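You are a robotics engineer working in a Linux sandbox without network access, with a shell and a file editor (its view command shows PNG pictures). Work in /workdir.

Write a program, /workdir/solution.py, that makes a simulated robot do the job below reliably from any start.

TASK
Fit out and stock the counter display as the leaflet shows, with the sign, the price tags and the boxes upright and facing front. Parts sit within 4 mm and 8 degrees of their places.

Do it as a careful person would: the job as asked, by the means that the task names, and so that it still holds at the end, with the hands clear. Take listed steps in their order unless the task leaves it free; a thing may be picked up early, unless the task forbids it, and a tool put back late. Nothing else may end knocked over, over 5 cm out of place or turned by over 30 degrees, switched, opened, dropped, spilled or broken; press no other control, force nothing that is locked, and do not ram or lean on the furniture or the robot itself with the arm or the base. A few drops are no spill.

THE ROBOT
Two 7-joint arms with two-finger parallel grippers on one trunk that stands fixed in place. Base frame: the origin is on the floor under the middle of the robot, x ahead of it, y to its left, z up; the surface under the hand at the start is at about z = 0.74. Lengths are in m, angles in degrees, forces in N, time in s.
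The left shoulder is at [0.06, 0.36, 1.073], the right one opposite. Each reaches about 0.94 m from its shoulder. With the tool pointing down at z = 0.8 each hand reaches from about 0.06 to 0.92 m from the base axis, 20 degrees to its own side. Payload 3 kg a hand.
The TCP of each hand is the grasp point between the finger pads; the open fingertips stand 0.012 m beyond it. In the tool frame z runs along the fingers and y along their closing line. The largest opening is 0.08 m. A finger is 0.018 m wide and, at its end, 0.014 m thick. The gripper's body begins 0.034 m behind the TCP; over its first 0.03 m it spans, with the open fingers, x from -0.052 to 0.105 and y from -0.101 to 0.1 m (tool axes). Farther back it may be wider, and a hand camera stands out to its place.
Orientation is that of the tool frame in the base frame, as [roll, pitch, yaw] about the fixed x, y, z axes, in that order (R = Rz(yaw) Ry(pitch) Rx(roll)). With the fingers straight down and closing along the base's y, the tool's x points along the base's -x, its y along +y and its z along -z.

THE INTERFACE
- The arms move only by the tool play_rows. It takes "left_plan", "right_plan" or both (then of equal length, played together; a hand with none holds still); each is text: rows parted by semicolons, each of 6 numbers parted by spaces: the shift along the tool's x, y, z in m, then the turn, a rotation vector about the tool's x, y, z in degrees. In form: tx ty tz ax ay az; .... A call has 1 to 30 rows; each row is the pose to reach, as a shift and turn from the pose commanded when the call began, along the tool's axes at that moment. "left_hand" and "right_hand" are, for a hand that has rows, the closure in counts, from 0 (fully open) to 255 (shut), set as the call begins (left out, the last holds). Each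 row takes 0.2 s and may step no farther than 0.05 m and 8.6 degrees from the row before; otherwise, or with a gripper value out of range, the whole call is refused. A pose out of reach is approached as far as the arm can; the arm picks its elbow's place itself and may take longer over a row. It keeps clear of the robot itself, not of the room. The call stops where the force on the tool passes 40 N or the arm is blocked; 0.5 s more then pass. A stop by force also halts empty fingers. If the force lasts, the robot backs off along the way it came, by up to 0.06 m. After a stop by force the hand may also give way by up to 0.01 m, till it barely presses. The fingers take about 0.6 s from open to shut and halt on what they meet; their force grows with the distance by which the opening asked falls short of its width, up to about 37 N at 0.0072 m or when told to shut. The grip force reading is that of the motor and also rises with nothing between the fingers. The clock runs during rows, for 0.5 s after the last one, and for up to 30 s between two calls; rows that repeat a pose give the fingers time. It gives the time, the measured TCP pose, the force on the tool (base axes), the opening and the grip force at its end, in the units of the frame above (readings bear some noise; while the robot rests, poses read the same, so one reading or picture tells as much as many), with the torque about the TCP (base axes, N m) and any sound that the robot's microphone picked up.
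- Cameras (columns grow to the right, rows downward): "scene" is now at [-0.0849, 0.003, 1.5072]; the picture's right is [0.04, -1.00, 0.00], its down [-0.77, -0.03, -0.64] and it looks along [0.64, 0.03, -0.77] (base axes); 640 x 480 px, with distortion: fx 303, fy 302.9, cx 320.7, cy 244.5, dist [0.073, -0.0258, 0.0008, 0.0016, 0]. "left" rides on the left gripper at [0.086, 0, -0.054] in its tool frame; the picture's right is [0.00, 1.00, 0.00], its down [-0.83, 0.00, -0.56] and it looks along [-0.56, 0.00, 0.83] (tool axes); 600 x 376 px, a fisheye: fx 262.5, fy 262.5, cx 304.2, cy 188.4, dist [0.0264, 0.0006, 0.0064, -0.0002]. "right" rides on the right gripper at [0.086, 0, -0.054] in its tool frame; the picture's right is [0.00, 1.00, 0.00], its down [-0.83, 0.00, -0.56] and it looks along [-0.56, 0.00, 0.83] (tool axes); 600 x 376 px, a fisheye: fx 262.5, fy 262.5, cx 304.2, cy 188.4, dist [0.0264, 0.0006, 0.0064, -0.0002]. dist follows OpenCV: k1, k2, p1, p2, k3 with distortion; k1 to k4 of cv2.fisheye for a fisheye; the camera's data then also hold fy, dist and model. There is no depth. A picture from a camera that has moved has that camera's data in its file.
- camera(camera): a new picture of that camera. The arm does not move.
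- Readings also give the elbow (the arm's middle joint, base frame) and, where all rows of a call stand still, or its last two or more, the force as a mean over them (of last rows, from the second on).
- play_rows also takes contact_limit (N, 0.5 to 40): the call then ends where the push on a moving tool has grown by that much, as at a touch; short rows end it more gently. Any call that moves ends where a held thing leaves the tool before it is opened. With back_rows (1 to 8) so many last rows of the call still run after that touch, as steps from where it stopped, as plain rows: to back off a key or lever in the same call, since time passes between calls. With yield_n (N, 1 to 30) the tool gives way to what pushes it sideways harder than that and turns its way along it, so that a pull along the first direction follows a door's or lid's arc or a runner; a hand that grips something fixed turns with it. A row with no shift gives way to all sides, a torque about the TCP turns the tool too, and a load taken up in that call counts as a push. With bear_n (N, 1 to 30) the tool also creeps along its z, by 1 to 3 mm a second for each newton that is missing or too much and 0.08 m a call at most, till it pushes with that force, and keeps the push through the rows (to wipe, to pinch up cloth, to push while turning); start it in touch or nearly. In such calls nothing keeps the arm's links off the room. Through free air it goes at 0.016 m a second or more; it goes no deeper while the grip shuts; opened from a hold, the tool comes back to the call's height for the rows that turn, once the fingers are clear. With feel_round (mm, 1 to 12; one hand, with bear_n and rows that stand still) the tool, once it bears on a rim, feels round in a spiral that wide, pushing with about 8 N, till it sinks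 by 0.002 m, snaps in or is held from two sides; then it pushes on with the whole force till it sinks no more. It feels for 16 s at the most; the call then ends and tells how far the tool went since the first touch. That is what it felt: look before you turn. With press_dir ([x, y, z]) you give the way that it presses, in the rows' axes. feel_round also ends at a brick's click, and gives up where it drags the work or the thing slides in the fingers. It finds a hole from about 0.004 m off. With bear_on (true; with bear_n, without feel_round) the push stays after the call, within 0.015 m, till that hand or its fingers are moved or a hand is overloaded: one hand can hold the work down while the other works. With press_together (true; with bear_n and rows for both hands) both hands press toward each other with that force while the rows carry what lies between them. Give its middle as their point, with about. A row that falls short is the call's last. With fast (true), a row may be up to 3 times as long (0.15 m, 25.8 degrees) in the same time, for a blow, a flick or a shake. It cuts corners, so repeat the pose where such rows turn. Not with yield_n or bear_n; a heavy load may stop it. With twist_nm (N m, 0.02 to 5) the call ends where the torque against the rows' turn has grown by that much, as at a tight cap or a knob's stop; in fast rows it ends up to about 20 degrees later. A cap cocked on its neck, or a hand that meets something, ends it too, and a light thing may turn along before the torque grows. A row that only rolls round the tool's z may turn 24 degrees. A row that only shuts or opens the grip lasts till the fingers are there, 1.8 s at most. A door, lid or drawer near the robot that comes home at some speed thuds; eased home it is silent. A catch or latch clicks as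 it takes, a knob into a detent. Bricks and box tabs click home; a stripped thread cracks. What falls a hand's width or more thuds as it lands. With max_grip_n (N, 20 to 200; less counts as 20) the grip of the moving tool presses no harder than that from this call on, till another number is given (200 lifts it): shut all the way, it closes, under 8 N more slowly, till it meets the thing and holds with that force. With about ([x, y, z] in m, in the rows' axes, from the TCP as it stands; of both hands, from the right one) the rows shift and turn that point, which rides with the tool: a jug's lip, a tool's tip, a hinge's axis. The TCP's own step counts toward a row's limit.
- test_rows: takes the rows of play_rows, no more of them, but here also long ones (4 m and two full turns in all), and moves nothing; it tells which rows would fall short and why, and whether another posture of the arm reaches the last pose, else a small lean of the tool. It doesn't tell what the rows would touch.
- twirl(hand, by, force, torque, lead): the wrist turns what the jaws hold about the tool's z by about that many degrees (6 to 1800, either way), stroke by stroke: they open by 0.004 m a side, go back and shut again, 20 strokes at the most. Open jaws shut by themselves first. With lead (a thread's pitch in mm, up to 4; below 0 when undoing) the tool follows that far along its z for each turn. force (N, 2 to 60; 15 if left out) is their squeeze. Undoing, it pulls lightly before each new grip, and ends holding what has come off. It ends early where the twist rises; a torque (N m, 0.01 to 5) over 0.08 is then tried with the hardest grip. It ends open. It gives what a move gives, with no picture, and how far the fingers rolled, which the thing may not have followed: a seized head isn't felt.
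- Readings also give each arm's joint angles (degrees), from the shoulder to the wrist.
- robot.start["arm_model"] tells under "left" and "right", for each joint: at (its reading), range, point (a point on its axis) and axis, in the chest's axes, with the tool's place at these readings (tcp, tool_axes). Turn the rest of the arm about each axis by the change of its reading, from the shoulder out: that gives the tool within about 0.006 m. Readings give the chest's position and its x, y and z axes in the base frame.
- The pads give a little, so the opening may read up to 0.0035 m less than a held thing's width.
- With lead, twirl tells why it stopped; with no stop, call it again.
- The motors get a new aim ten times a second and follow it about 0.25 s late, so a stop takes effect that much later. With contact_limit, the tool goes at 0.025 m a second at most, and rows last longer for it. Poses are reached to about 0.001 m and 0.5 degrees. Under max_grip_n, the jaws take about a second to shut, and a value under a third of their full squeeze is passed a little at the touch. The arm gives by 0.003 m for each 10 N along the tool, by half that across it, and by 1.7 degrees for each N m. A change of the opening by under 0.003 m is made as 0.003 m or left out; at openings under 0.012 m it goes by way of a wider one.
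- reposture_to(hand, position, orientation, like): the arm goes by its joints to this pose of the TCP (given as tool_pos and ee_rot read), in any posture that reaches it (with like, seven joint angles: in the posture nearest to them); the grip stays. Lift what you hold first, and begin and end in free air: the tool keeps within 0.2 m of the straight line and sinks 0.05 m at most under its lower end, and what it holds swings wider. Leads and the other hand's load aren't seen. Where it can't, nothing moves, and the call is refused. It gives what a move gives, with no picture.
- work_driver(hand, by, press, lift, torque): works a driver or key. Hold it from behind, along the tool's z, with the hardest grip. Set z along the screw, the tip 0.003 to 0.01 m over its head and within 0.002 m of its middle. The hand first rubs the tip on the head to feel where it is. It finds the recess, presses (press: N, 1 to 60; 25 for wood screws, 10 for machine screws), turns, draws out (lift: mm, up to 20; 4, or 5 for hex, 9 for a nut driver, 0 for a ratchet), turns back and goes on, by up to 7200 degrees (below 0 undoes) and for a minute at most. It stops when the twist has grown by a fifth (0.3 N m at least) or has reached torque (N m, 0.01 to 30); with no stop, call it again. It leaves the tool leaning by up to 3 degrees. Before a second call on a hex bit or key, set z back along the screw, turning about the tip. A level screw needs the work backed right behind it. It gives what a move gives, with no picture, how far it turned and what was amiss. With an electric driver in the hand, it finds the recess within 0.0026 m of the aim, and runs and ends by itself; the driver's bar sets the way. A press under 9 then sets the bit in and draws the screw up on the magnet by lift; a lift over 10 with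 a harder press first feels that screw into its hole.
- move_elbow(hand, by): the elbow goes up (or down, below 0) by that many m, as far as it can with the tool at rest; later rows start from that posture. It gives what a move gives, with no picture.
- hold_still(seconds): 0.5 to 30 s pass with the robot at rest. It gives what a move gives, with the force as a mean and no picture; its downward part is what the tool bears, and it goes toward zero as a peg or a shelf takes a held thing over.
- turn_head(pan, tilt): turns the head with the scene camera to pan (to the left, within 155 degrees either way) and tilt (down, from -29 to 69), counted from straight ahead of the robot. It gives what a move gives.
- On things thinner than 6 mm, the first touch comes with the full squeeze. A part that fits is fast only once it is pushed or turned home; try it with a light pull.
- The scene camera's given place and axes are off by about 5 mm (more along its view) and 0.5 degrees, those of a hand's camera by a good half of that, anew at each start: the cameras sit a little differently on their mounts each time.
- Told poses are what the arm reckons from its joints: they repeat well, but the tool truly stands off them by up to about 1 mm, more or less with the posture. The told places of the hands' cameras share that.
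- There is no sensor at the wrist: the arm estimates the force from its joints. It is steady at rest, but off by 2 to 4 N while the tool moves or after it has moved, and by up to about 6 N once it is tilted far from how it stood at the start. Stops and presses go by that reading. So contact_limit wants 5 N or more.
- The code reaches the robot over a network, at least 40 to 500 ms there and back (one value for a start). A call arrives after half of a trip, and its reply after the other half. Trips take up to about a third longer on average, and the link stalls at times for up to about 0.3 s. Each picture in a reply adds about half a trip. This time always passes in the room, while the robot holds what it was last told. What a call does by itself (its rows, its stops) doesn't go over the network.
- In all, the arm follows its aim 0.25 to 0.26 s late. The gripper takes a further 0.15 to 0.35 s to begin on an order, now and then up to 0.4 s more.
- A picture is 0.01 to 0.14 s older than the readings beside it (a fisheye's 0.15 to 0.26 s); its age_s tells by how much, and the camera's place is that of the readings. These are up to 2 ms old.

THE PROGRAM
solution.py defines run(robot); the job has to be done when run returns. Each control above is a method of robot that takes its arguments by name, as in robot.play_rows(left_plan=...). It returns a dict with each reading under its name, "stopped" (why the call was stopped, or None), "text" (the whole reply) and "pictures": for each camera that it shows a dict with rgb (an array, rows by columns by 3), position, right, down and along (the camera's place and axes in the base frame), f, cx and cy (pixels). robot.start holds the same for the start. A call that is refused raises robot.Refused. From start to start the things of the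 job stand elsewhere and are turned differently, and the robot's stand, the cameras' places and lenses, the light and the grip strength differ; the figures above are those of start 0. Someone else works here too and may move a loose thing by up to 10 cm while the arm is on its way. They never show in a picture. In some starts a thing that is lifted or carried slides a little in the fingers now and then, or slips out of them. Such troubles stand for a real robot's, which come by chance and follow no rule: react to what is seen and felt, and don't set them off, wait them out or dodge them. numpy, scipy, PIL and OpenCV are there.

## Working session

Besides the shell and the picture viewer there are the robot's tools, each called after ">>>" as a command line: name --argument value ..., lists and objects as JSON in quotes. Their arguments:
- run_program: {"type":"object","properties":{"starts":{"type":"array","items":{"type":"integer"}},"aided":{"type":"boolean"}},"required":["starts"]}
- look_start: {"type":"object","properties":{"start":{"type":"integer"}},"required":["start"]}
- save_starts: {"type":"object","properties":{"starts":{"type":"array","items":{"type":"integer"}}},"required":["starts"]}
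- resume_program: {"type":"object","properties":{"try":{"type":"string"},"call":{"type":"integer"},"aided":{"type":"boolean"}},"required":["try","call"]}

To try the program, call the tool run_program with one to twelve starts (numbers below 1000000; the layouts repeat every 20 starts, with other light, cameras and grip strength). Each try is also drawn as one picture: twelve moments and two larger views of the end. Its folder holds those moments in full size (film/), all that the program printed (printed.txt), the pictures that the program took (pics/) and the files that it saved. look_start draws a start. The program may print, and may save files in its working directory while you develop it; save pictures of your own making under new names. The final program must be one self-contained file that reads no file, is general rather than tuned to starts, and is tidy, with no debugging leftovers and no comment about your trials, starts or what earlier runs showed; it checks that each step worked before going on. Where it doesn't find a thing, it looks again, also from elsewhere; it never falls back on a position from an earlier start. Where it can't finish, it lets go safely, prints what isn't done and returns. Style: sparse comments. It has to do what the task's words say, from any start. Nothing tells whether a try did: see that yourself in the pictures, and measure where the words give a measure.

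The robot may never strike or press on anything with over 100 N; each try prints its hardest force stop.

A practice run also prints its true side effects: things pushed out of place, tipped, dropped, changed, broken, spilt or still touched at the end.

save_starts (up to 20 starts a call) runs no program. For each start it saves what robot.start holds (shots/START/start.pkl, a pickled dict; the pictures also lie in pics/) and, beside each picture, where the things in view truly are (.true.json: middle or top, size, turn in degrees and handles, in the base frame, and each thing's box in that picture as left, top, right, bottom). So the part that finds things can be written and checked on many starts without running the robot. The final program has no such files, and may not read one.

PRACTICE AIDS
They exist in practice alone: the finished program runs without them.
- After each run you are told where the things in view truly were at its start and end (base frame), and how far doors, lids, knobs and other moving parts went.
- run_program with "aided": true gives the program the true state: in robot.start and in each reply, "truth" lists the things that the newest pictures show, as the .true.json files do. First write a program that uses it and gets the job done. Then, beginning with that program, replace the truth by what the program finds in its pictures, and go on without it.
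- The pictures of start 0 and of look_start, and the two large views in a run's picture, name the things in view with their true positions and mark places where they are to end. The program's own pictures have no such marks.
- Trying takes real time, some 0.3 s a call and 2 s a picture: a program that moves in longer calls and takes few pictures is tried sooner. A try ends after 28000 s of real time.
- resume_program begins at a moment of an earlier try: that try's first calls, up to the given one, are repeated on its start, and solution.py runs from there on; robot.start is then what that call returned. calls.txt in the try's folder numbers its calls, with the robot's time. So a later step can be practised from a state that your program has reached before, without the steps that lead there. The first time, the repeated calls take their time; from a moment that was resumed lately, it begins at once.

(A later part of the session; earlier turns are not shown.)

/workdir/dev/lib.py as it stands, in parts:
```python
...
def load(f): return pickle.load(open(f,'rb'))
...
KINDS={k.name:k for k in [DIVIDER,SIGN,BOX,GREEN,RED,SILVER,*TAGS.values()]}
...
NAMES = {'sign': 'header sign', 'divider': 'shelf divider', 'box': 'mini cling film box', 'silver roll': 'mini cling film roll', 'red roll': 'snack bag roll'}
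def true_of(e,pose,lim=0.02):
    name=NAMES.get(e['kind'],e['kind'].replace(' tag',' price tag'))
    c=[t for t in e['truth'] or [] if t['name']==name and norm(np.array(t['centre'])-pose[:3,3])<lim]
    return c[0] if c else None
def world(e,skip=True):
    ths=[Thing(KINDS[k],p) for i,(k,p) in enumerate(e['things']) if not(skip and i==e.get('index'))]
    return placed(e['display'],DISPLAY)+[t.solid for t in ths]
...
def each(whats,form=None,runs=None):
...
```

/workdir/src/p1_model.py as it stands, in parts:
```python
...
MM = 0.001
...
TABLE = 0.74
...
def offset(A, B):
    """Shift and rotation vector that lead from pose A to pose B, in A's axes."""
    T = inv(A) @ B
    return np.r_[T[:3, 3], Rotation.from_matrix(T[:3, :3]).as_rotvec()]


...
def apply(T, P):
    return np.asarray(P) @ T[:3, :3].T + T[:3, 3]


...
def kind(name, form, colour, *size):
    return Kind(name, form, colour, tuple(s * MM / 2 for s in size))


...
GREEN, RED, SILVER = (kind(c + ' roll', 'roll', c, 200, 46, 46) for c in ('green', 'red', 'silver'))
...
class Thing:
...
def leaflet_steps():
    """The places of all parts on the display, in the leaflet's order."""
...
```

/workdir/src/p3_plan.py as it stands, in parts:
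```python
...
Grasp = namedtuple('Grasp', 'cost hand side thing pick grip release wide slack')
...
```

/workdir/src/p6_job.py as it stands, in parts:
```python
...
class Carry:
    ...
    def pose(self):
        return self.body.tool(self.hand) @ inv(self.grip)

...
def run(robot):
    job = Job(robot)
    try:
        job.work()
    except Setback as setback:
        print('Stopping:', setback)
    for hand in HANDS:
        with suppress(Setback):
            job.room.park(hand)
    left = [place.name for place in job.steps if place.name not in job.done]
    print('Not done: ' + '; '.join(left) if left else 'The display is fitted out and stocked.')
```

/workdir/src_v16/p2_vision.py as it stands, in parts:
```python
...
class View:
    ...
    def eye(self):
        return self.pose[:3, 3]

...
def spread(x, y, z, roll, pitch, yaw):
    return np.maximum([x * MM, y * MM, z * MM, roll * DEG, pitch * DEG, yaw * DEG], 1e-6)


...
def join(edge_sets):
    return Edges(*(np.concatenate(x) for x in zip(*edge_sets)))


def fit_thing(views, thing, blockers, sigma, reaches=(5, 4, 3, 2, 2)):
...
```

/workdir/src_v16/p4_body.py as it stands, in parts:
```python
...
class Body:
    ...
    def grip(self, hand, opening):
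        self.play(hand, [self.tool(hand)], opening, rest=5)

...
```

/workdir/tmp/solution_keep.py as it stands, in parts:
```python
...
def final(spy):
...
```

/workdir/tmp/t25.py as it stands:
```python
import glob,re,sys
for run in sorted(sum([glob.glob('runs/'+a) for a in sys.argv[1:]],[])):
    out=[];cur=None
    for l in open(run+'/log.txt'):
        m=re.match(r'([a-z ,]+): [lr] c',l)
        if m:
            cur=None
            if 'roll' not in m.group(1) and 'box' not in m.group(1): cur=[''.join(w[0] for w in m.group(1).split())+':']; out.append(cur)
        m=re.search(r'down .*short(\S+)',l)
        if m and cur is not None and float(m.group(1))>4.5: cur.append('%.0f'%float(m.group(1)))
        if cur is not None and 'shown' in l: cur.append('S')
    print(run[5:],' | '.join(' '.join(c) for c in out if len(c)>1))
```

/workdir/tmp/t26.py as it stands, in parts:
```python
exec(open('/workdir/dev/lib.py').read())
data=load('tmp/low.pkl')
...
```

```bash
cd /workdir && python3 dev/anom.py '024_*' | grep -v ' scan ' | cut -c1-170; python3 tmp/t25.py '024_*'
```

```text
== 024_start83
upper divider: l c1.1 s-1 cam+1 ln-0 rl0 rel[0 0] t=82
  watch p17 #56 op3.6 F[-0.2 -1.1 0.8] true[4.1 -0.6 0.4] y-0 t0 d[-5.1 -0.0 -0.0 0.0 0.1 0.1]
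  down p17 #60 short15.8 F[1.0 -0.1 0.9] stopped in row 7 (left hand):  q[33 47 -14 76 12 59 -163]
  down p17 #61 short10.5 F[1.1 0.6 15.6]  q[32 48 -14 76 12 58 -164]
  shown p18 #66 sup1.00 [6.5 0.0 0.8 -0.0 -9.0 0.0] e1.00 true[-0.0 0.7 -0.5] y-0 t9
  watch p20 #71 op3.6 F[1.2 -0.1 1.4] true[-0.5 -0.3 0.2] y0 t0 d[2.4 0.0 0.8 0.1 -8.9 0.1]
  watch p21 #77 op3.6 F[0.6 0.4 1.3] true[-0.8 -0.1 0.3] y-1 t0 d[2.4 0.0 0.8 0.1 -8.9 0.1]
green tag: r c1.1 s1 cam+1 ln-0 rl0 rel[0 0] t=434
  post p46 #230 sup0.86 [-2.7 0.8 0.0 -0.0 -0.0 0.2] e0.76 true[3.3 -2.0 0.1] y-1 t0
white tag: l c0.9 s-0 cam-1 ln0 rl0 rel[0 -0] t=513
  note p50 #251 CARRY stopped in row 5 (left hand): the held thing left the tool
  note p91 #391 SETBACK it was not found
white tag: r c1.2 s1 cam+1 ln5 rl0 rel[0 -0] t=1008
  pre p104 #432 sup0.09 [2.4 -1.4 -0.0 -0.0 -0.0 -0.5] e0.14 true[-29.7 -19.3 -11.0] y42 t54
  again p105 #437 sup0.20 [5.2 -0.6 0.0 0.0 0.0 2.6] e0.29 true[-33.5 -18.4 -11.0] y39 t54
white tag: r c1.2 s0 cam+1 ln5 rl0 rel[0 -0] t=1324
  pre p140 #553 sup0.11 [2.2 -1.2 -0.0 -0.0 -0.0 -0.2] e0.14 true[-29.9 -19.0 -11.0] y42 t54
  again p141 #558 sup0.20 [-3.9 -0.1 -0.0 -0.0 -0.0 -0.4] e0.27 true[-23.7 -20.1 -11.0] y42 t54
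white tag: r c1.2 s1 cam+1 ln5 rl0 rel[0 -0] t=1477
  pre p157 #610 sup0.10 [1.8 -1.1 -0.0 -0.0 -0.0 -0.2] e0.16 true[-29.7 -19.6 -11.0] y42 t54
  again p158 #616 sup0.21 [4.5 -0.6 0.1 0.0 0.0 2.4] e0.28 true[-33.2 -18.6 -11.1] y39 t54
  note p199 #756 SETBACK it was not found
  note p218 #820 SETBACK it was not found
  note p237 #882 SETBACK it was not found
  note p256 #946 SETBACK it was not found
  note p275 #1010 SETBACK it was not found
  note p294 #1074 SETBACK it was not found
FINAL 12 unseen; sign [1.2 0.7 1.1]; upper divider [1.2 0.4 0.7]
== 024_start84
yellow tag: l c1.0 s-0 cam-1 ln-0 rl0 rel[0 0] t=301
  down p35 #169 short15.4 F[0.2 1.8 -0.3] stopped in row 5 (left hand):  q[10 20 9 126 -6 34 -66]
red tag: r c4.1 s7 cam+1 ln-0 rl0 rel[0 0] t=504
  down p53 #276 short16.7 F[0.1 -1.2 1.9] stopped in row 6 (right hand): q[38 19 1 141 1 20 -53]
silver roll, top: l c4.5 s-23 cam-1 ln0 rl14 rel[-7 8] t=1372
  again p135 #663 sup0.50 [0.2 0.5 -0.2 0.0 0.0 -0.1] e0.74 true[-1.9 -0.4 -0.5] y-0 t44
FINAL 2 unseen; top box, front [-1.1 -2.0 0.2]; red roll, front [0.6 -1.9 0.3]
== 024_start85
green tag: r c1.1 s1 cam+1 ln-0 rl0 rel[0 0] t=399
  post p44 #217 sup0.84 [-1.1 1.4 -0.0 -0.0 -0.1 -0.1] e0.72 true[3.0 -1.3 0.3] y-1 t0
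red tag: r c3.5 s7 cam+1 ln-0 rl0 rel[-0 0] t=528
  down p55 #278 short17.0 F[-0.1 -2.1 0.2] stopped in row 5 (right hand): q[16 20 20 141 -18 22 -37]
  down p55 #279 short15.6 F[-3.1 -1.1 -3.7] stopped in row 4 (right hand): q[17 20 19 141 -19 21 -36]
silver roll, front: l c4.3 s-77 cam-1 ln1 rl-2 rel[-7 7] t=1285
  pre p119 #595 sup0.97 [-5.6 0.1 -0.1 0.0 -0.1 0.1] e0.90 true[1.3 0.9 0.3] y-0 t45
  again p120 #597 sup0.92 [-5.8 0.2 0.3 -0.0 -0.0 0.0] e0.78 true[1.5 0.8 -0.1] y-0 t45
silver roll, top: l c3.5 s-24 cam-1 ln-1 rl13 rel[-7 8] t=1414
FINAL 2 unseen; box, front [-1.5 1.6 0.4]; sign [1.0 -1.2 1.3]
== 024_start86
green tag: l c2.0 s4 cam-1 ln-7 rl0 rel[0 0] t=334
  down p43 #204 short15.4 F[0.9 -2.1 0.6] stopped in row 7 (left hand):  q[27 30 6 108 -13 46 -48]
white tag: r c1.2 s0 cam+1 ln5 rl0 rel[0 0] t=389
  down p49 #240 short17.1 F[-0.8 -1.1 -0.3] stopped in row 7 (right hand): q[61 53 -2 76 -0 54 -30]
green roll, front: r c3.5 s49 cam+1 ln-0 rl-4 rel[-6 7] t=774
  slide p91 #432 m0.63 [0.2 -0.1 4.4]
  watch p91 #432 op42.3 F[-1.9 -0.8 -0.1]  d[-0.7 -0.0 -3.7 -0.0 4.4 -0.0]
red roll, back: r c6.3 s71 cam+1 ln-0 rl28 rel[-7 9] t=900
  slide p105 #498 m0.73 [-1.1 2.0 6.2]
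  watch p105 #498 op41.6 F[-1.4 0.3 -1.4]  d[-0.1 0.1 -9.6 -0.0 -6.2 -0.1]
silver roll, back: l c11.7 s-75 cam-1 ln-7 rl32 rel[-12 14] t=1024
  slide p117 #557 m0.73 [-0.2 0.7 5.0]
  watch p117 #557 op45.5 F[1.2 1.4 0.6] true[-0.6 -2.6 2.4] y-1 t57 d[-0.5 -0.1 -7.3 -0.0 5.0 -0.1]
red roll, top: r c2.3 s24 cam+1 ln-0 rl10 rel[-0 8] t=1172
  slide p128 #610 m0.81 [-0.1 1.4 3.8]
  watch p128 #610 op41.6 F[-1.7 0.5 -1.9] true[0.2 -1.4 -0.5] y-0 t75 d[0.3 0.0 -2.9 -0.0 -3.8 -0.0]
  slide p129 #612 m0.69 [0.0 1.7 4.3]
  watch p129 #612 op41.6 F[-1.8 -1.2 -1.2] true[1.3 -0.0 0.7] y0 t86 d[0.4 0.0 -3.5 -0.0 -4.3 -0.0]
silver roll, top: l c4.0 s-23 cam-1 ln0 rl15 rel[-5 6] t=1228
FINAL 2 unseen; silver roll, top [-2.9 0.1 0.2]; sign [0.8 -2.3 1.0]
== 024_start89
silver roll, top: l c3.3 s-26 cam-1 ln-0 rl16 rel[-4 9] t=1329
== 024_start90
red roll, front: r c4.2 s80 cam+1 ln-1 rl0 rel[-6 6] t=962
  watch p108 #516 op42.0 F[-0.5 -1.1 1.0] true[1.9 68.9 -82.8] y-1 t60 d[-0.6 -0.1 -4.3 -0.0 -2.8 0.1]
silver roll, top: l c3.5 s-25 cam-1 ln-1 rl15 rel[-5 8] t=1236
FINAL 2 unseen; silver roll, front [-2.8 -1.3 0.4]; silver roll, back [-2.7 0.8 0.4]
== 024_start91
green tag: r c1.2 s1 cam+1 ln-0 rl0 rel[0 0] t=316
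  down p41 #196 short17.3 F[-0.2 0.2 2.1] stopped in row 5 (right hand): q[26 35 6 100 -5 45 -54]
red tag: l c1.7 s1 cam-1 ln-5 rl0 rel[0 0] t=442
  down p53 #264 short17.7 F[-1.1 1.1 -1.1] stopped in row 6 (left hand):  q[30 30 12 121 -18 34 -37]
  down p53 #265 short16.8 F[0.7 2.3 0.1] stopped in row 6 (left hand):  q[30 30 12 121 -18 34 -37]
top box, front: l c4.5 s-83 cam-1 ln9 rl0 rel[0 19] t=660
  near p75 #372 sup0.73 [-4.0 -0.8 -0.4 0.0 -0.0 0.4] e0.97 true[2.3 0.8 0.3] y0 t0
  near p77 #381 sup0.73 [-4.2 -1.0 -0.4 -0.0 -0.0 0.5] e0.97 true[2.6 0.9 0.5] y0 t0
green roll, back: r c1.6 s39 cam+1 ln-0 rl1 rel[0 0] t=726
  down p87 #427 short21.4 F[0.0 -1.5 1.3] stopped in row 17 (right hand) q[18 47 9 79 -8 54 -60]
  shown p88 #431 sup0.86 [0.3 -0.0 -0.4 0.0 -0.3 -0.0] e0.70
silver roll, top: l c3.1 s-23 cam-1 ln0 rl16 rel[-4 7] t=1262
FINAL 2 unseen; silver roll, back [-2.5 0.2 0.4]; silver roll, front [-0.9 -1.8 0.4]
== 024_start92
yellow tag: l c1.0 s-0 cam-1 ln0 rl0 rel[0 -0] t=264
  watch p35 #155 op2.6 F[0.6 0.6 1.9] true[4.0 -0.5 -9.8] y-0 t1 d[-3.7 -0.0 0.2 -0.1 -0.1 0.2]
  down p35 #159 short5.0 F[0.0 0.8 0.5] stopped in row 12 (left hand): q[20 23 -13 118 9 39 -85]
  shown p36 #163 sup1.00 [2.7 -0.0 -9.1 0.0 0.5 -0.0] e1.00 true[0.8 -1.3 -0.2] y0 t0
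  watch p38 #167 op2.6 F[1.1 -0.5 1.0] true[-0.4 -0.2 -0.2] y0 t0 d[0.8 -0.1 -8.7 -0.2 0.3 0.2]
  watch p39 #173 op2.6 F[-0.5 -1.0 1.7] true[-0.1 -0.6 -0.5] y-0 t1 d[0.9 -0.1 -8.7 -0.2 0.3 0.1]
white tag: l c1.0 s2 cam-1 ln0 rl0 rel[0 -0] t=411
  down p51 #247 short15.0 F[-0.5 1.3 1.4] stopped in row 6 (left hand):  q[24 16 -11 147 10 17 -83]
red roll, back: r c6.0 s72 cam+1 ln-0 rl28 rel[-7 8] t=883
  slide p105 #490 m0.66 [-0.2 1.1 5.8]
  watch p105 #490 op41.6 F[-0.5 -0.3 -1.8]  d[-0.6 -0.0 -8.3 0.0 5.8 -0.0]
  note p107 #503 MISPLACED [-2.6 -2.1 3.4 -0.0 0.2 -0.1]
red roll, back: r c12.7 s70 cam+1 ln-0 rl27 rel[-5 10] t=944
  note p109 #515 SETBACK the fingers met something
red roll, front: l c4.7 s-51 cam-1 ln-0 rl4 rel[-9 10] t=1006
  slide p115 #539 m0.88 [0.1 -1.0 3.6]
  watch p115 #539 op41.6 F[-0.1 -0.2 0.5]  d[-0.5 -0.0 -2.2 -0.0 3.6 -0.0]
silver roll, top: l c3.5 s-26 cam-1 ln-1 rl17 rel[-5 11] t=1264
  slide p139 #655 m0.77 [-0.6 -1.0 7.1]
  watch p139 #655 op45.5 F[0.3 -1.5 -0.1] true[0.3 -0.1 0.4] y-0 t58 d[-0.0 0.0 -2.2 0.0 7.1 0.0]
FINAL 2 unseen; sign [1.6 -2.1 1.1]; box, back [1.7 2.2 0.2]
== 024_start93
red tag: r c3.4 s8 cam+1 ln-0 rl0 rel[-0 0] t=444
  down p53 #268 short15.9 F[-1.7 -2.8 0.8] stopped in row 6 (right hand): q[18 20 14 140 -14 21 -49]
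box, front: l c3.4 s-33 cam-1 ln-0 rl0 rel[0 21] t=565
  note p63 #318 CARRY stopped in row 4 (left hand): the held thing left the tool
silver roll, top: l c3.6 s-23 cam-1 ln-0 rl15 rel[-5 8] t=1280
FINAL 2 unseen; top box, back [0.1 1.6 0.2]; red roll, front [1.0 -1.1 0.3]
== 024_start94
yellow tag: l c1.2 s-1 cam-1 ln0 rl0 rel[0 0] t=277
  down p35 #160 short16.2 F[-0.6 0.2 2.0] stopped in row 7 (left hand):  q[14 37 7 97 -6 47 -67]
green tag: r c1.2 s1 cam+1 ln-0 rl0 rel[0 0] t=338
  down p41 #195 short16.2 F[-1.1 0.8 0.9] stopped in row 7 (right hand): q[10 38 14 96 -12 47 -60]
white tag: l c1.1 s-0 cam-1 ln0 rl0 rel[0 0] t=404
  down p47 #227 short15.7 F[-0.2 -0.2 1.3] stopped in row 7 (left hand):  q[11 26 14 128 -14 26 -55]
silver roll, top: l c3.3 s-29 cam-1 ln1 rl17 rel[-5 8] t=1200
FINAL 2 unseen; top box, front [-1.2 -0.9 0.2]; top box, back [-1.3 0.6 0.2]
== 024_start98
upper divider: r c1.2 s-10 cam-1 ln4 rl0 rel[0 0] t=73
  watch p16 #53 op3.0 F[-0.1 -0.8 -1.0] true[1.0 -1.5 -18.0] y0 t9 d[-0.0 0.3 0.0 0.0 -0.0 0.0]
  down p16 #58 short6.4 F[0.9 -0.1 -0.4] stopped in row 12 (right hand) q[41 54 1 60 -5 63 46]
  shown p17 #62 sup0.97 [2.1 0.0 -18.3 0.0 -8.7 0.0] e0.94 true[-0.9 -1.8 -0.8] y0 t13
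  watch p19 #66 op3.0 F[0.2 -1.6 -0.6] true[0.9 -1.5 -0.3] y0 t1 d[0.2 0.3 -18.4 0.1 -8.9 0.1]
  watch p20 #72 op3.0 F[1.5 -0.1 0.9] true[0.6 -1.9 0.1] y0 t1 d[0.1 0.3 -18.6 0.2 -9.1 0.1]
silver roll, top: l c3.9 s-27 cam-1 ln-2 rl14 rel[-7 9] t=1258
FINAL 2 unseen; sign [1.7 -2.1 1.1]; box, back [0.7 2.7 0.2]
== 024_start99
red tag: r c1.3 s1 cam+1 ln-0 rl0 rel[0 0] t=498
  down p54 #267 short16.6 F[0.5 -1.8 -0.8] stopped in row 6 (right hand): q[19 31 12 120 -12 30 -50]
box, front: l c3.6 s-31 cam-1 ln0 rl0 rel[0 20] t=625
  note p64 #316 CARRY stopped in row 8 (left hand): the held thing left the tool
silver roll, top: l c2.9 s-23 cam-1 ln0 rl16 rel[-4 7] t=1309
FINAL 2 unseen; sign [1.3 -1.3 1.0]; silver roll, front [-1.3 -1.2 0.2]
024_start83 ud: 16 10 S
024_start84 yt: 15 | rt: 17
024_start85 rt: 17 16
024_start86 gt: 15 | wt: 17
024_start89 
024_start90 
024_start91 gt: 17 | rt: 18 17
024_start92 yt: 5 S | wt: 15
024_start93 rt: 16
024_start94 yt: 16 | gt: 16 | wt: 16
024_start98 ud: 6 S
024_start99 rt: 17
```

View /workdir/runs/024_start83/film.png

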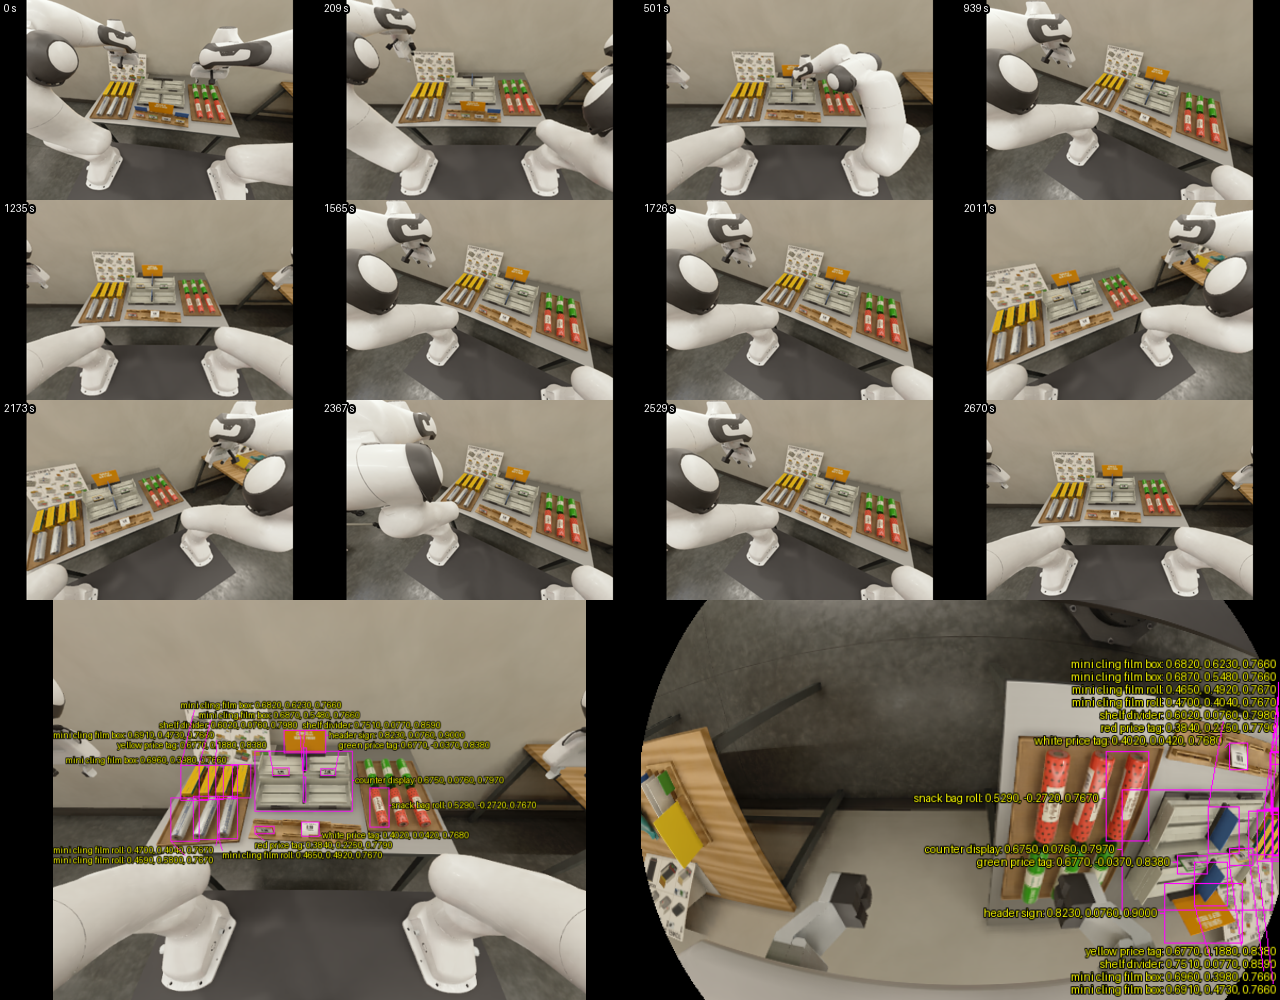

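```bash
cd /workdir && for d in runs/0*; do if [ -f $d/log.txt ]; then awk -v d=$d '/^[a-z ,]+: [lr] c/{h=$0} /held thing left|fingers are empty/{ if (h!=last) print d, substr(h,1,60), "|", substr($0,1,70); last=h }' $d/log.txt; fi; done; ls runs | grep -c start; sed -n '/^white tag: l/,+8p' runs/024_start83/log.txt; sed -n 245,256p runs/024_start83/calls.txt | cut -c1-200
```

```text
runs/014_start68 box, top back: l c2.0 s-31 cam-1 ln0 rl0 rel[-0 0] t=679 |    #360 STOP stopped in row 7 (left hand): the held thing left the too
runs/015_start61 box, front: l c3.4 s-33 cam-1 ln0 rl0 rel[-0 0] t=637 |    #331 STOP stopped in row 7 (left hand): the held thing left the too
runs/015_start65 green tag: r c1.1 s1 cam+1 ln-0 rl0 rel[-0 0] t=326 |    #181 STOP stopped in row 13 (right hand): the held thing left the t
runs/015_start66 box, front: l c4.8 s-32 cam-1 ln0 rl0 rel[-0 0] t=617 |    #322 STOP stopped in row 5 (left hand): the held thing left the too
runs/015_start66 box, top front: l c3.9 s-88 cam-1 ln0 rl0 rel[0 0] t=773 |    #397 STOP stopped in row 7 (left hand): the held thing left the too
runs/015_start71 box, front: l c4.4 s-32 cam-1 ln0 rl0 rel[0 0] t=601 |    #313 STOP stopped in row 8 (left hand): the held thing left the too
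runs/015_start71 box, top front: l c5.4 s-79 cam-1 ln10 rl0 rel[0 0] t=759 |    #389 STOP stopped in row 10 (left hand): the held thing left the to
runs/015_start73 box, back: l c1.9 s-46 cam-1 ln0 rl0 rel[0 0] t=634 |    #342 STOP stopped in row 11 (left hand): the held thing left the to
runs/016_start75 box, front: l c4.2 s-32 cam-1 ln0 rl0 rel[0 0] t=806 |    #433 STOP stopped in row 5 (left hand): the held thing left the too
runs/024_start83 white tag: l c0.9 s-0 cam-1 ln0 rl0 rel[0 -0] t=513 |    #251 STOP stopped in row 5 (left hand): the held thing left the too
runs/024_start93 box, front: l c3.4 s-33 cam-1 ln-0 rl0 rel[0 21] t=565 |    #318 STOP stopped in row 4 (left hand): the held thing left the too
runs/024_start99 box, front: l c3.6 s-31 cam-1 ln0 rl0 rel[0 20] t=625 |    #316 STOP stopped in row 8 (left hand): the held thing left the too
86
white tag: l c0.9 s-0 cam-1 ln0 rl0 rel[0 -0] t=513
  pre p48 #237 sup0.99 [-0.4 -1.1 -0.1 -0.0 0.1 -0.5] e0.97 true[-0.1 -0.5 0.1] y-1 t0
  near p49 #243 sup1.00 [0.3 -0.0 0.0 -0.0 -0.0 -0.1] e1.00 true[-0.4 -0.4 0.1] y-0 t0
  gripped p50 #249 op2.5 F[0.5 0.2 0.7] true[-0.1 -0.1 0.2] y0 t0 d[-0.0 -0.0 -0.0 -0.0 0.0 -0.0]
   #251 STOP stopped in row 5 (left hand): the held thing left the tool; the commanded pose is now the measured one
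  note p50 #251 CARRY stopped in row 5 (left hand): the held thing left the tool; the commanded pose is now the measured one
   #252 hold_still right [-21.3, -37.0, -18.9, 139.5, -12.0, 76.3, -33.7]
  note p51 #258 scan white tag [0.47 0.1  0.78]
  note p52 #260 scan white tag [0.47 0.1  0.78]
245 546.5 s play_rows
246 548.0 s play_rows
247 549.4 s play_rows
248 551.9 s play_rows
249 552.2 s camera
250 555.4 s play_rows
251 556.9 s play_rows
252 558.8 s hold_still
253 561.2 s play_rows
254 563.4 s play_rows
255 567.0 s play_rows
256 570.5 s play_rows
```

```bash
cd /workdir && cat dev/lib.py; ls runs/024_start83 | head -20; du -sh runs; df -h . | tail -1
```

```text
import sys,pickle,glob,time
for f in sorted(glob.glob('/workdir/src/p*.py')): exec(compile(open(f).read(),f,'exec'))
np.set_printoptions(precision=2,suppress=True,linewidth=170)
def load(f): return pickle.load(open(f,'rb'))
def tpose(t): return shift(*t['centre'])@turn('z',t['yaw'])
def tool_of(st,h): return frame(st[h+'_tool_pos'],Rotation.from_euler('xyz',st[h+'_ee_rot'],degrees=True).as_matrix())
def hand_of(name): return 'right' if name in('red','green','dr0','dr1','dr2','rackr') else 'left'
def dview(n,name,mounts=None):
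    p=load(f'/workdir/data/{n}/{name}.pkl')
    if name=='scene': return View(p)
    h=hand_of(name); return View(p,mounts[h] if mounts else np.eye(4),None,h,p['state'][h+'_opening'])
KN={'header sign':SIGN,'shelf divider':DIVIDER,'mini cling film box':BOX,'mini cling film roll':SILVER,'snack bag roll':RED,**{c+' price tag':k for c,k in TAGS.items()}}
def truth(n): return load(f'/workdir/data/{n}/start.pkl')['truth']
def tdisp(TT):
    t=[t for t in TT if t['name']=='counter display'][0]; T=tpose(t); T[2,3]=TABLE; return T
def draw(v,solids,blockers=(),sc=2,creases=(0,1,2),flip=True,col=(0,0,255),im=None):
    if im is None:
        im=(np.clip(v.rgb*(0.6+0.4*v.usable[...,None])*190,0,255)).astype(np.uint8)[:,:,::-1]
        im=cv2.resize(im,None,fx=sc,fy=sc,interpolation=cv2.INTER_CUBIC)
    for s in solids:
        P=outline(s,v.eye,creases)[0]
        if len(P):
            for u in (v.project(P[~hidden(P,v.eye,blockers)])+0.5)*sc-0.5:
                if abs(u).max()<5000: cv2.circle(im,(int(round(u[0])),int(round(u[1]))),1,col,-1)
    return np.ascontiguousarray(im[::-1,::-1]) if flip and v.fisheye else im
def tile(ims,cols,out='/workdir/tmp/a.png'):
    h=max(i.shape[0] for i in ims);w=max(i.shape[1] for i in ims)
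    M=np.zeros(((len(ims)+cols-1)//cols*h,cols*w,3),np.uint8)
    for k,i in enumerate(ims): M[k//cols*h:k//cols*h+i.shape[0],k%cols*w:k%cols*w+i.shape[1]]=i
    cv2.imwrite(out,M)
def crop(v,solids,P,w=60,h=40,sc=5,more=()):
    im=draw(v,solids,sc=sc,flip=False); im=draw(v,more,sc=sc,flip=False,col=(0,255,0),im=im); u=v.project(np.array([P]))[0]*sc
    im=np.pad(im,((900,900),(900,900),(0,0))); x,y=int(u[0])+900,int(u[1])+900
    return np.ascontiguousarray(im[y-h*sc:y+h*sc,x-w*sc:x+w*sc][::-1,::-1])
def rview(run,n,ev=None):
    p=load(f'{run}/p{n:03d}.pkl'); p['rgb']=cv2.imdecode(p['png'],1); h=p['camera']
    if h=='scene': return View(p)
    st=p['state']
    if h+'_tool_pos' not in st: st=[r for r in load(f'{run}/ev.pkl')[1] if r[0]<=ev['call']][-1][3]
    return View(p,ev['mounts'][h] if ev else np.eye(4),ev['whites'].get(h) if ev else None,h,st[h+'_opening'])
KINDS={k.name:k for k in [DIVIDER,SIGN,BOX,GREEN,RED,SILVER,*TAGS.values()]}
def evs(run): return load(f'{run}/ev.pkl')[0]
NAMES = {'sign': 'header sign', 'divider': 'shelf divider', 'box': 'mini cling film box', 'silver roll': 'mini cling film roll', 'red roll': 'snack bag roll'}
def true_of(e,pose,lim=0.02):
    name=NAMES.get(e['kind'],e['kind'].replace(' tag',' price tag'))
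    c=[t for t in e['truth'] or [] if t['name']==name and norm(np.array(t['centre'])-pose[:3,3])<lim]
    return c[0] if c else None
def world(e,skip=True):
    ths=[Thing(KINDS[k],p) for i,(k,p) in enumerate(e['things']) if not(skip and i==e.get('index'))]
    return placed(e['display'],DISPLAY)+[t.solid for t in ths]
RUNS=sorted(glob.glob('/workdir/runs/01[01]_*'))
import os
def rawview(run,n,mounts,whites,R,call):
    p=load(f"{run}/p{n:03d}.pkl"); p['rgb']=cv2.imdecode(p['png'],1); h=p['camera']; st=p['state']
    if h=='scene': return View(p)
    if h+'_tool_pos' not in st: st=[r for r in R if r[0]<=call][-1][3]
    v=View(p,mounts[h],whites.get(h),h,st[h+'_opening']); v.reading=tool_of(st,h); return v
def recal(run,E,R):
    if not os.path.exists(run+'/recal.pkl'):
        e=E[0]; vs=[rawview(run,n,{h:np.eye(4) for h in HANDS},e['whites'],R,3) for n in range(2,8)]
        f,m=calibrate(vs,e['fit'][0],[Thing(KINDS[k],p).solid for k,p in e['things']]); pickle.dump((f.pose,m),open(run+'/recal.pkl','wb'))
    return load(run+'/recal.pkl')
def each(whats,form=None,runs=None):
    for run in runs or RUNS:
        E,R=load(run+'/ev.pkl'); old=run.split('/')[-1]<'012'
        if old: disp,mounts=recal(run,E,R)
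        for e in E:
            if e['what'] in whats and (form is None or KINDS[e['kind']].form in form):
                if old: e['mounts'],e['display']=mounts,disp
                e['run']=run; e['R']=R; e['E']=E
                yield e,rawview(run,e['pic'],e['mounts'],e['whites'],R,e['call'])
calls.txt
ev.pkl
film
film.png
log.txt
p001.pkl
p002.pkl
p003.pkl
p004.pkl
p005.pkl
p006.pkl
p007.pkl
p008.pkl
p009.pkl
p010.pkl
p011.pkl
p012.pkl
p013.pkl
p014.pkl
p015.pkl
5.6G	runs
/dev/vda        252G  7.3G   74G   9% /
```

```bash
cd /workdir && cat > tmp/t40.py <<'EOF'
exec(open('/workdir/dev/lib.py').read())
import collections
S=collections.defaultdict(list)
for run in sorted(sum([glob.glob('runs/'+a) for a in sys.argv[1:]],[])):
    E,R=load(run+'/ev.pkl')
    if 'Stopping' in open(run+'/printed.txt').read(): continue
    TTs=[e['truth'] for e in E if e['truth']]+[r[3].get('truth') for r in R[-3:] if r[3].get('truth')]
    D=E[-1]['display'].copy(); td=[t for t in TTs[-1] if t['name']=='counter display']
    if td: D[:2,3]=td[0]['centre'][:2]
    for p in leaflet_steps():
        if p.kind==GREEN: continue
        name=NAMES.get(p.kind.name,p.kind.name.replace(' tag',' price tag')); G=D@p.pose
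        for TT in TTs[::-1]:
            c=[apply(inv(G),t['centre'])/MM for t in TT if t['name']==name]; c=[e for e in c if norm(e)<15]
            if c: S[p.name].append((c[0],run[-2:])); break
for k,v in S.items():
    e=np.array([x[0] for x in v]); n=norm(e,axis=1); o=np.argsort(-n)[:3]
    print('%-20s n%2d mean%s sd%s'%(k,len(e),e.mean(0).round(1),e.std(0).round(1)),' '.join('%s:%.1f'%(v[i][1],n[i]) for i in o))
EOF
python3 tmp/t40.py '016_*' '024_*'; echo; python3 tmp/t40.py '024_*' | grep box
```

```text
upper divider        n23 mean[-0.4 -0.3  0.7] sd[0.5 0.5 0.1] 92:1.7 89:1.5 74:1.5
lower divider        n23 mean[-0.3  0.   0.3] sd[0.8 0.5 0.1] 89:2.2 85:1.3 91:1.3
sign                 n23 mean[ 1.  -0.5  1.1] sd[0.5 1.  0.1] 98:2.9 92:2.9 71:2.7
yellow tag           n23 mean[-0.1 -0.3  0.1] sd[0.5 0.5 0.1] 78:2.0 81:1.2 91:1.2
green tag            n23 mean[-0.2 -0.6  0.1] sd[0.5 0.4 0.1] 85:1.5 89:1.4 84:1.3
white tag            n23 mean[-0.2 -0.4 -0.7] sd[0.6 0.4 0.1] 91:1.6 81:1.6 92:1.5
red tag              n23 mean[-0.2 -0.8 -0.7] sd[0.8 0.5 0.1] 89:3.1 75:2.2 80:1.7
box, back            n23 mean[-0.3  1.3  0.2] sd[1.  1.2 0.1] 74:3.5 78:3.5 91:3.2
box, front           n23 mean[-0.5 -0.1  0.2] sd[1.  0.7 0.1] 74:2.6 85:2.2 86:1.9
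top box, back        n23 mean[-0.4  1.7  0.2] sd[0.7 1.6 0.1] 78:5.9 80:3.4 70:3.4
top box, front       n23 mean[-0.8 -0.3  0.2] sd[0.8 0.9 0.1] 90:2.8 84:2.3 74:2.2
red roll, back       n17 mean[0.7 0.1 0.4] sd[0.6 0.4 0.1] 76:2.3 65:1.5 93:1.4
silver roll, back    n23 mean[-1.3  0.6  0.3] sd[1.  0.4 0.1] 76:3.0 90:2.9 80:2.7
silver roll, front   n23 mean[-0.9 -0.9  0.3] sd[1.1 0.5 0.1] 77:3.1 90:3.1 71:2.7
silver roll, top     n23 mean[-1.1 -0.1 -0.2] sd[1.  0.4 0.5] 78:3.6 86:2.9 90:2.3
red roll, top        n 6 mean[ 0.7 -0.3 -0.5] sd[0.8 0.6 0.4] 92:1.8 98:1.8 86:1.4

box, back            n11 mean[-0.1  0.4  0.2] sd[1.2 1.1 0.1] 91:3.2 98:2.8 92:2.8
box, front           n11 mean[-0.4 -0.2  0.2] sd[1.2 0.7 0.1] 85:2.2 86:1.9 91:1.9
top box, back        n11 mean[-0.5  0.5  0.2] sd[0.7 1.  0.1] 92:2.4 91:1.8 93:1.6
top box, front       n11 mean[-0.7 -0.2  0.2] sd[1.  0.9 0.1] 90:2.8 84:2.3 85:1.6
```

```bash
cd /workdir && cat > tmp/t41.py <<'EOF'
exec(open('/workdir/dev/lib.py').read())
import collections
S=collections.defaultdict(list)
for run in sorted(sum([glob.glob('runs/'+a) for a in sys.argv[1:]],[])):
    E,R=load(run+'/ev.pkl'); cur=None
    D=E[-1]['display'].copy(); td=[t for t in E[-1]['truth'] if t['name']=='counter display']
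    DT=D.copy()
    if td: DT[:2,3]=td[0]['centre'][:2]
    P={p.name:p for p in leaflet_steps()}
    for e in E:
        if e['what']=='grasp': cur=dict(name=e['place'],g=Grasp(*e['grasp']))
        if not cur: continue
        if e['what']=='near': cur['near']=offset(e['pose'],e['fit'][0])[0]
        if e['what']=='gripped':
            t=true_of(e,e['pose'])
            if t:
                g=cur['g']; flip=np.sign((g.grip@inv(g.pick))[0,0]); cur['pick']=flip*apply(inv(e['pose']),t['centre'])[0]; cur['near']*=flip
        if e['what']=='post' and 'pick' in cur:
            G=D@P[cur['name']].pose; t=true_of(e,G,0.012)
            if t: S[cur['name'].split(',')[0] if 'roll' in cur['name'] or 'box' in cur['name'] else 'plate'].append([cur['pick'],cur['near'],apply(inv(G),t['centre'])[0],apply(inv(DT@P[cur['name']].pose),t['centre'])[0],apply(inv(G),e['fit'][0][:3,3])[0]])
            cur=None
for k,v in S.items():
    v=np.array(v)/MM; print('%-12s n%d'%(k,len(v)),'pick err, near, final(my D), final(true D), seen: mean',v.mean(0),'sd',v.std(0),'| final-pick %.2f sd %.2f'%((v[:,2]-v[:,0]).mean(),(v[:,2]-v[:,0]).std()),'pick-near sd %.2f'%(v[:,0]-v[:,1]).std(),'seen-final sd %.2f'%(v[:,4]-v[:,2]).std())
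EOF
python3 tmp/t41.py '016_*' '024_*'
```

```text
plate        n168 pick err, near, final(my D), final(true D), seen: mean [-0.08  0.07  0.43  0.13  0.3 ] sd [0.94 0.36 1.03 0.86 1.21] | final-pick 0.51 sd 1.14 pick-near sd 0.91 seen-final sd 1.22
box          n46 pick err, near, final(my D), final(true D), seen: mean [-0.43  0.41 -0.26 -0.51 -0.29] sd [0.69 0.48 0.95 1.04 0.59] | final-pick 0.17 sd 0.93 pick-near sd 0.73 seen-final sd 0.64
top box      n46 pick err, near, final(my D), final(true D), seen: mean [-0.35 -0.24 -0.37 -0.62 -0.31] sd [0.63 1.36 0.69 0.78 0.51] | final-pick -0.02 sd 0.90 pick-near sd 1.39 seen-final sd 0.64
red roll     n23 pick err, near, final(my D), final(true D), seen: mean [ 0.58 -0.81  0.82  0.57 -0.14] sd [0.9  1.24 0.83 0.67 1.07] | final-pick 0.24 sd 0.99 pick-near sd 1.45 seen-final sd 1.08
silver roll  n69 pick err, near, final(my D), final(true D), seen: mean [-0.91  0.7  -0.85 -1.1  -0.39] sd [0.84 1.14 0.98 1.06 0.76] | final-pick 0.06 sd 1.00 pick-near sd 1.22 seen-final sd 0.68
```

```bash
cd /workdir && cat > tmp/t42.py <<'EOF'
exec(open('/workdir/dev/lib.py').read())
import collections
S=collections.defaultdict(list)
for run in sorted(sum([glob.glob('runs/'+a) for a in sys.argv[1:]],[])):
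    E,R=load(run+'/ev.pkl')
    for e in E:
        if e['what'] in('pre','post') and e['kind'] in('silver roll','red roll','box'):
            T=e['fit'][0]; t=true_of(e,T)
            if not t or e['fit'][1]<0.5: continue
            p=load(f"{run}/p{e['pic']:03d}.pkl"); al=np.array(p['along']); eye=apply(inv(T),p['position']); s=np.sign(al@T[:3,0])
            err=apply(inv(T),t['centre'])/MM
            S[e['kind'],e['what'],p['camera'],int(np.sign(al[0])) if e['what']=='pre' else int(s*np.sign(T[:3,0]@e['display'][:3,0]))].append([s*err[0],err[2],s*eye[0]/MM,eye[2]/MM,(T[2,3]-TABLE)/MM])
for k in sorted(S):
    v=np.array(S[k]); print(k,len(v),'err along view, z, eye x, eye z, height',v.mean(0),v.std(0))
EOF
python3 tmp/t42.py '016_*' '024_*'
```

```text
('box', 'post', 'left', 1) 92 err along view, z, eye x, eye z, height [ -0.01   0.15 -77.21 201.37 129.35] [ 0.64  0.16  1.22  0.55 22.45]
('box', 'pre', 'left', 1) 96 err along view, z, eye x, eye z, height [ -0.43  -0.18 -80.71 201.34  26.18] [0.64 0.11 7.01 0.91 0.11]
('red roll', 'post', 'left', -1) 11 err along view, z, eye x, eye z, height [ -0.56   0.29 -57.82 223.37  46.71] [0.94 0.12 6.45 0.42 0.11]
('red roll', 'post', 'right', -1) 11 err along view, z, eye x, eye z, height [ -1.15  -0.07 -88.19 223.5   65.16] [ 0.96  0.53  1.31  0.45 16.95]
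('red roll', 'post', 'right', 1) 1 err along view, z, eye x, eye z, height [   3.14    0.23 -125.71  200.84   46.76] [0. 0. 0. 0. 0.]
('red roll', 'pre', 'left', -1) 2 err along view, z, eye x, eye z, height [ -0.29   0.27 -90.38 224.7   26.73] [0.09 0.04 1.44 1.53 0.04]
('red roll', 'pre', 'left', 1) 9 err along view, z, eye x, eye z, height [  -1.06    0.37 -104.97  214.77   26.63] [ 0.52  0.05 25.65 13.91  0.05]
('red roll', 'pre', 'right', -1) 4 err along view, z, eye x, eye z, height [ -1.56   0.44 -91.2  223.69  26.56] [1.01 0.04 0.79 0.78 0.04]
('red roll', 'pre', 'right', 1) 8 err along view, z, eye x, eye z, height [ -0.77   0.45 -87.99 223.12  26.55] [0.49 0.05 0.78 0.63 0.06]
('silver roll', 'post', 'left', -1) 1 err along view, z, eye x, eye z, height [ -0.89   0.27 -80.19 223.38  46.73] [0. 0. 0. 0. 0.]
('silver roll', 'post', 'left', 1) 64 err along view, z, eye x, eye z, height [ -0.42   0.22 -86.93 220.58  58.3 ] [ 0.61  0.38  2.    4.01 16.12]
('silver roll', 'post', 'right', 1) 3 err along view, z, eye x, eye z, height [  -1.2     0.55 -104.94  214.45   46.45] [0.9  0.11 0.5  0.54 0.11]
('silver roll', 'pre', 'left', -1) 16 err along view, z, eye x, eye z, height [  -1.2     0.28 -107.9   212.03   26.72] [ 1.61  0.06 27.18 14.4   0.07]
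('silver roll', 'pre', 'left', 1) 54 err along view, z, eye x, eye z, height [ -0.99   0.32 -88.57 223.09  26.67] [0.57 0.06 1.53 0.81 0.06]
('silver roll', 'pre', 'right', 1) 3 err along view, z, eye x, eye z, height [ -0.48   0.53 -84.86 213.23  26.47] [0.33 0.04 0.8  1.17 0.04]
```

```bash
cd /workdir && cat > tmp/t43.py <<'EOF'
exec(open('/workdir/dev/lib.py').read())
import collections
runs=sorted(glob.glob('runs/024_*'))+sorted(glob.glob('runs/016_*'))
S=collections.defaultdict(list)
for e,v in each(('pre','post'),('roll',),runs):
    T=e['fit'][0]; t=true_of(e,T); k=KINDS[e['kind']]
    if k==GREEN: t=dict(centre=T[:3,3])
    if not t or e['fit'][1]<0.5: continue
    bl=world(e); s=np.sign(v.pose[:3,2]@T[:3,0])
    for B,L in ((4,200),(3,200),(2,200),(1,200),(3,201),(3,199)):
        BEVEL=B*MM
        f=fit_thing([v],Thing(k._replace(half=(L*MM/2,*k.half[1:])),e['pose']),bl,spread(4,4,0.5,0,0.5,3))
        S[k.name,e['what'],B,L].append([s*apply(inv(f.pose),t['centre'])[0]/MM,f.support,f.ends])
for k in sorted(S):
    v=np.array(S[k]); print(k,len(v),v.mean(0),'sd %.2f'%v[:,0].std(),np.sort(abs(v[:,0]))[-3:])
EOF
timeout 560 python3 tmp/t43.py
```

```text
('green roll', 'post', 1, 200) 71 [0.21 0.75 0.85] sd 0.48 [1.61 1.94 2.25]
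('green roll', 'post', 2, 200) 71 [0.12 0.76 0.91] sd 0.30 [0.78 1.55 1.62]
('green roll', 'post', 3, 199) 71 [0.3  0.74 0.95] sd 0.23 [0.41 0.48 1.56]
('green roll', 'post', 3, 200) 71 [0.05 0.75 0.95] sd 0.10 [0.23 0.52 0.56]
('green roll', 'post', 3, 201) 71 [-0.12  0.76  0.91] sd 0.55 [1.54 1.81 2.47]
('green roll', 'post', 4, 200) 71 [0.   0.74 0.96] sd 0.00 [0. 0. 0.]
('green roll', 'pre', 1, 200) 69 [-0.24  0.85  0.64] sd 0.25 [0.7  0.72 0.75]
('green roll', 'pre', 2, 200) 69 [-0.08  0.9   0.83] sd 0.16 [0.45 0.48 0.52]
('green roll', 'pre', 3, 199) 69 [0.36 0.95 0.99] sd 0.02 [0.4  0.4  0.42]
('green roll', 'pre', 3, 200) 69 [-0.01  0.94  0.96] sd 0.05 [0.13 0.16 0.21]
('green roll', 'pre', 3, 201) 69 [-0.46  0.89  0.79] sd 0.38 [0.94 0.95 2.29]
('green roll', 'pre', 4, 200) 69 [0.   0.95 0.99] sd 0.00 [0. 0. 0.]
('red roll', 'post', 1, 200) 23 [-0.69  0.82  0.92] sd 1.36 [2.28 2.64 3.96]
('red roll', 'post', 2, 200) 23 [-0.7   0.82  0.97] sd 1.30 [2.22 2.57 3.55]
('red roll', 'post', 3, 199) 23 [-0.37  0.81  0.97] sd 1.26 [1.86 2.15 3.52]
('red roll', 'post', 3, 200) 23 [-0.71  0.82  0.98] sd 1.26 [2.22 2.5  3.15]
('red roll', 'post', 3, 201) 23 [-1.01  0.82  0.98] sd 1.32 [2.62 2.81 3.25]
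('red roll', 'post', 4, 200) 23 [-0.68  0.81  0.99] sd 1.27 [2.23 2.41 3.14]
('red roll', 'pre', 1, 200) 23 [-1.1   0.83  0.76] sd 0.79 [2.26 2.43 2.84]
('red roll', 'pre', 2, 200) 23 [-1.02  0.88  0.97] sd 0.76 [2.07 2.2  2.79]
('red roll', 'pre', 3, 199) 23 [-0.64  0.88  0.99] sd 0.72 [1.47 1.58 2.45]
('red roll', 'pre', 3, 200) 23 [-1.    0.89  0.99] sd 0.73 [1.87 2.   2.8 ]
('red roll', 'pre', 3, 201) 23 [-1.41  0.87  0.91] sd 0.74 [2.3  2.44 3.24]
('red roll', 'pre', 4, 200) 23 [-0.98  0.88  0.99] sd 0.70 [1.79 1.81 2.84]
('silver roll', 'post', 1, 200) 68 [-0.57  0.76  0.72] sd 0.72 [2.08 2.29 2.39]
('silver roll', 'post', 2, 200) 68 [-0.5   0.79  0.82] sd 0.69 [1.9  2.15 2.2 ]
('silver roll', 'post', 3, 199) 68 [-0.09  0.8   0.88] sd 0.64 [1.55 1.61 1.72]
('silver roll', 'post', 3, 200) 68 [-0.47  0.8   0.86] sd 0.66 [1.88 1.99 2.16]
('silver roll', 'post', 3, 201) 68 [-0.9   0.78  0.81] sd 0.70 [2.31 2.59 2.67]
('silver roll', 'post', 4, 200) 68 [-0.47  0.8   0.88] sd 0.64 [1.93 1.95 2.15]
('silver roll', 'pre', 1, 200) 73 [-1.03  0.92  0.8 ] sd 0.64 [2.16 2.51 2.63]
('silver roll', 'pre', 2, 200) 73 [-1.02  0.96  0.91] sd 0.65 [2.46 2.51 2.9 ]
('silver roll', 'pre', 3, 199) 73 [-0.64  0.96  0.95] sd 0.89 [2.18 2.3  5.91]
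('silver roll', 'pre', 3, 200) 73 [-1.01  0.96  0.94] sd 0.75 [2.55 2.72 4.52]
('silver roll', 'pre', 3, 201) 73 [-1.36  0.95  0.89] sd 0.78 [2.76 2.93 3.15]
('silver roll', 'pre', 4, 200) 73 [-1.02  0.96  0.95] sd 0.92 [2.55 2.6  6.71]
```

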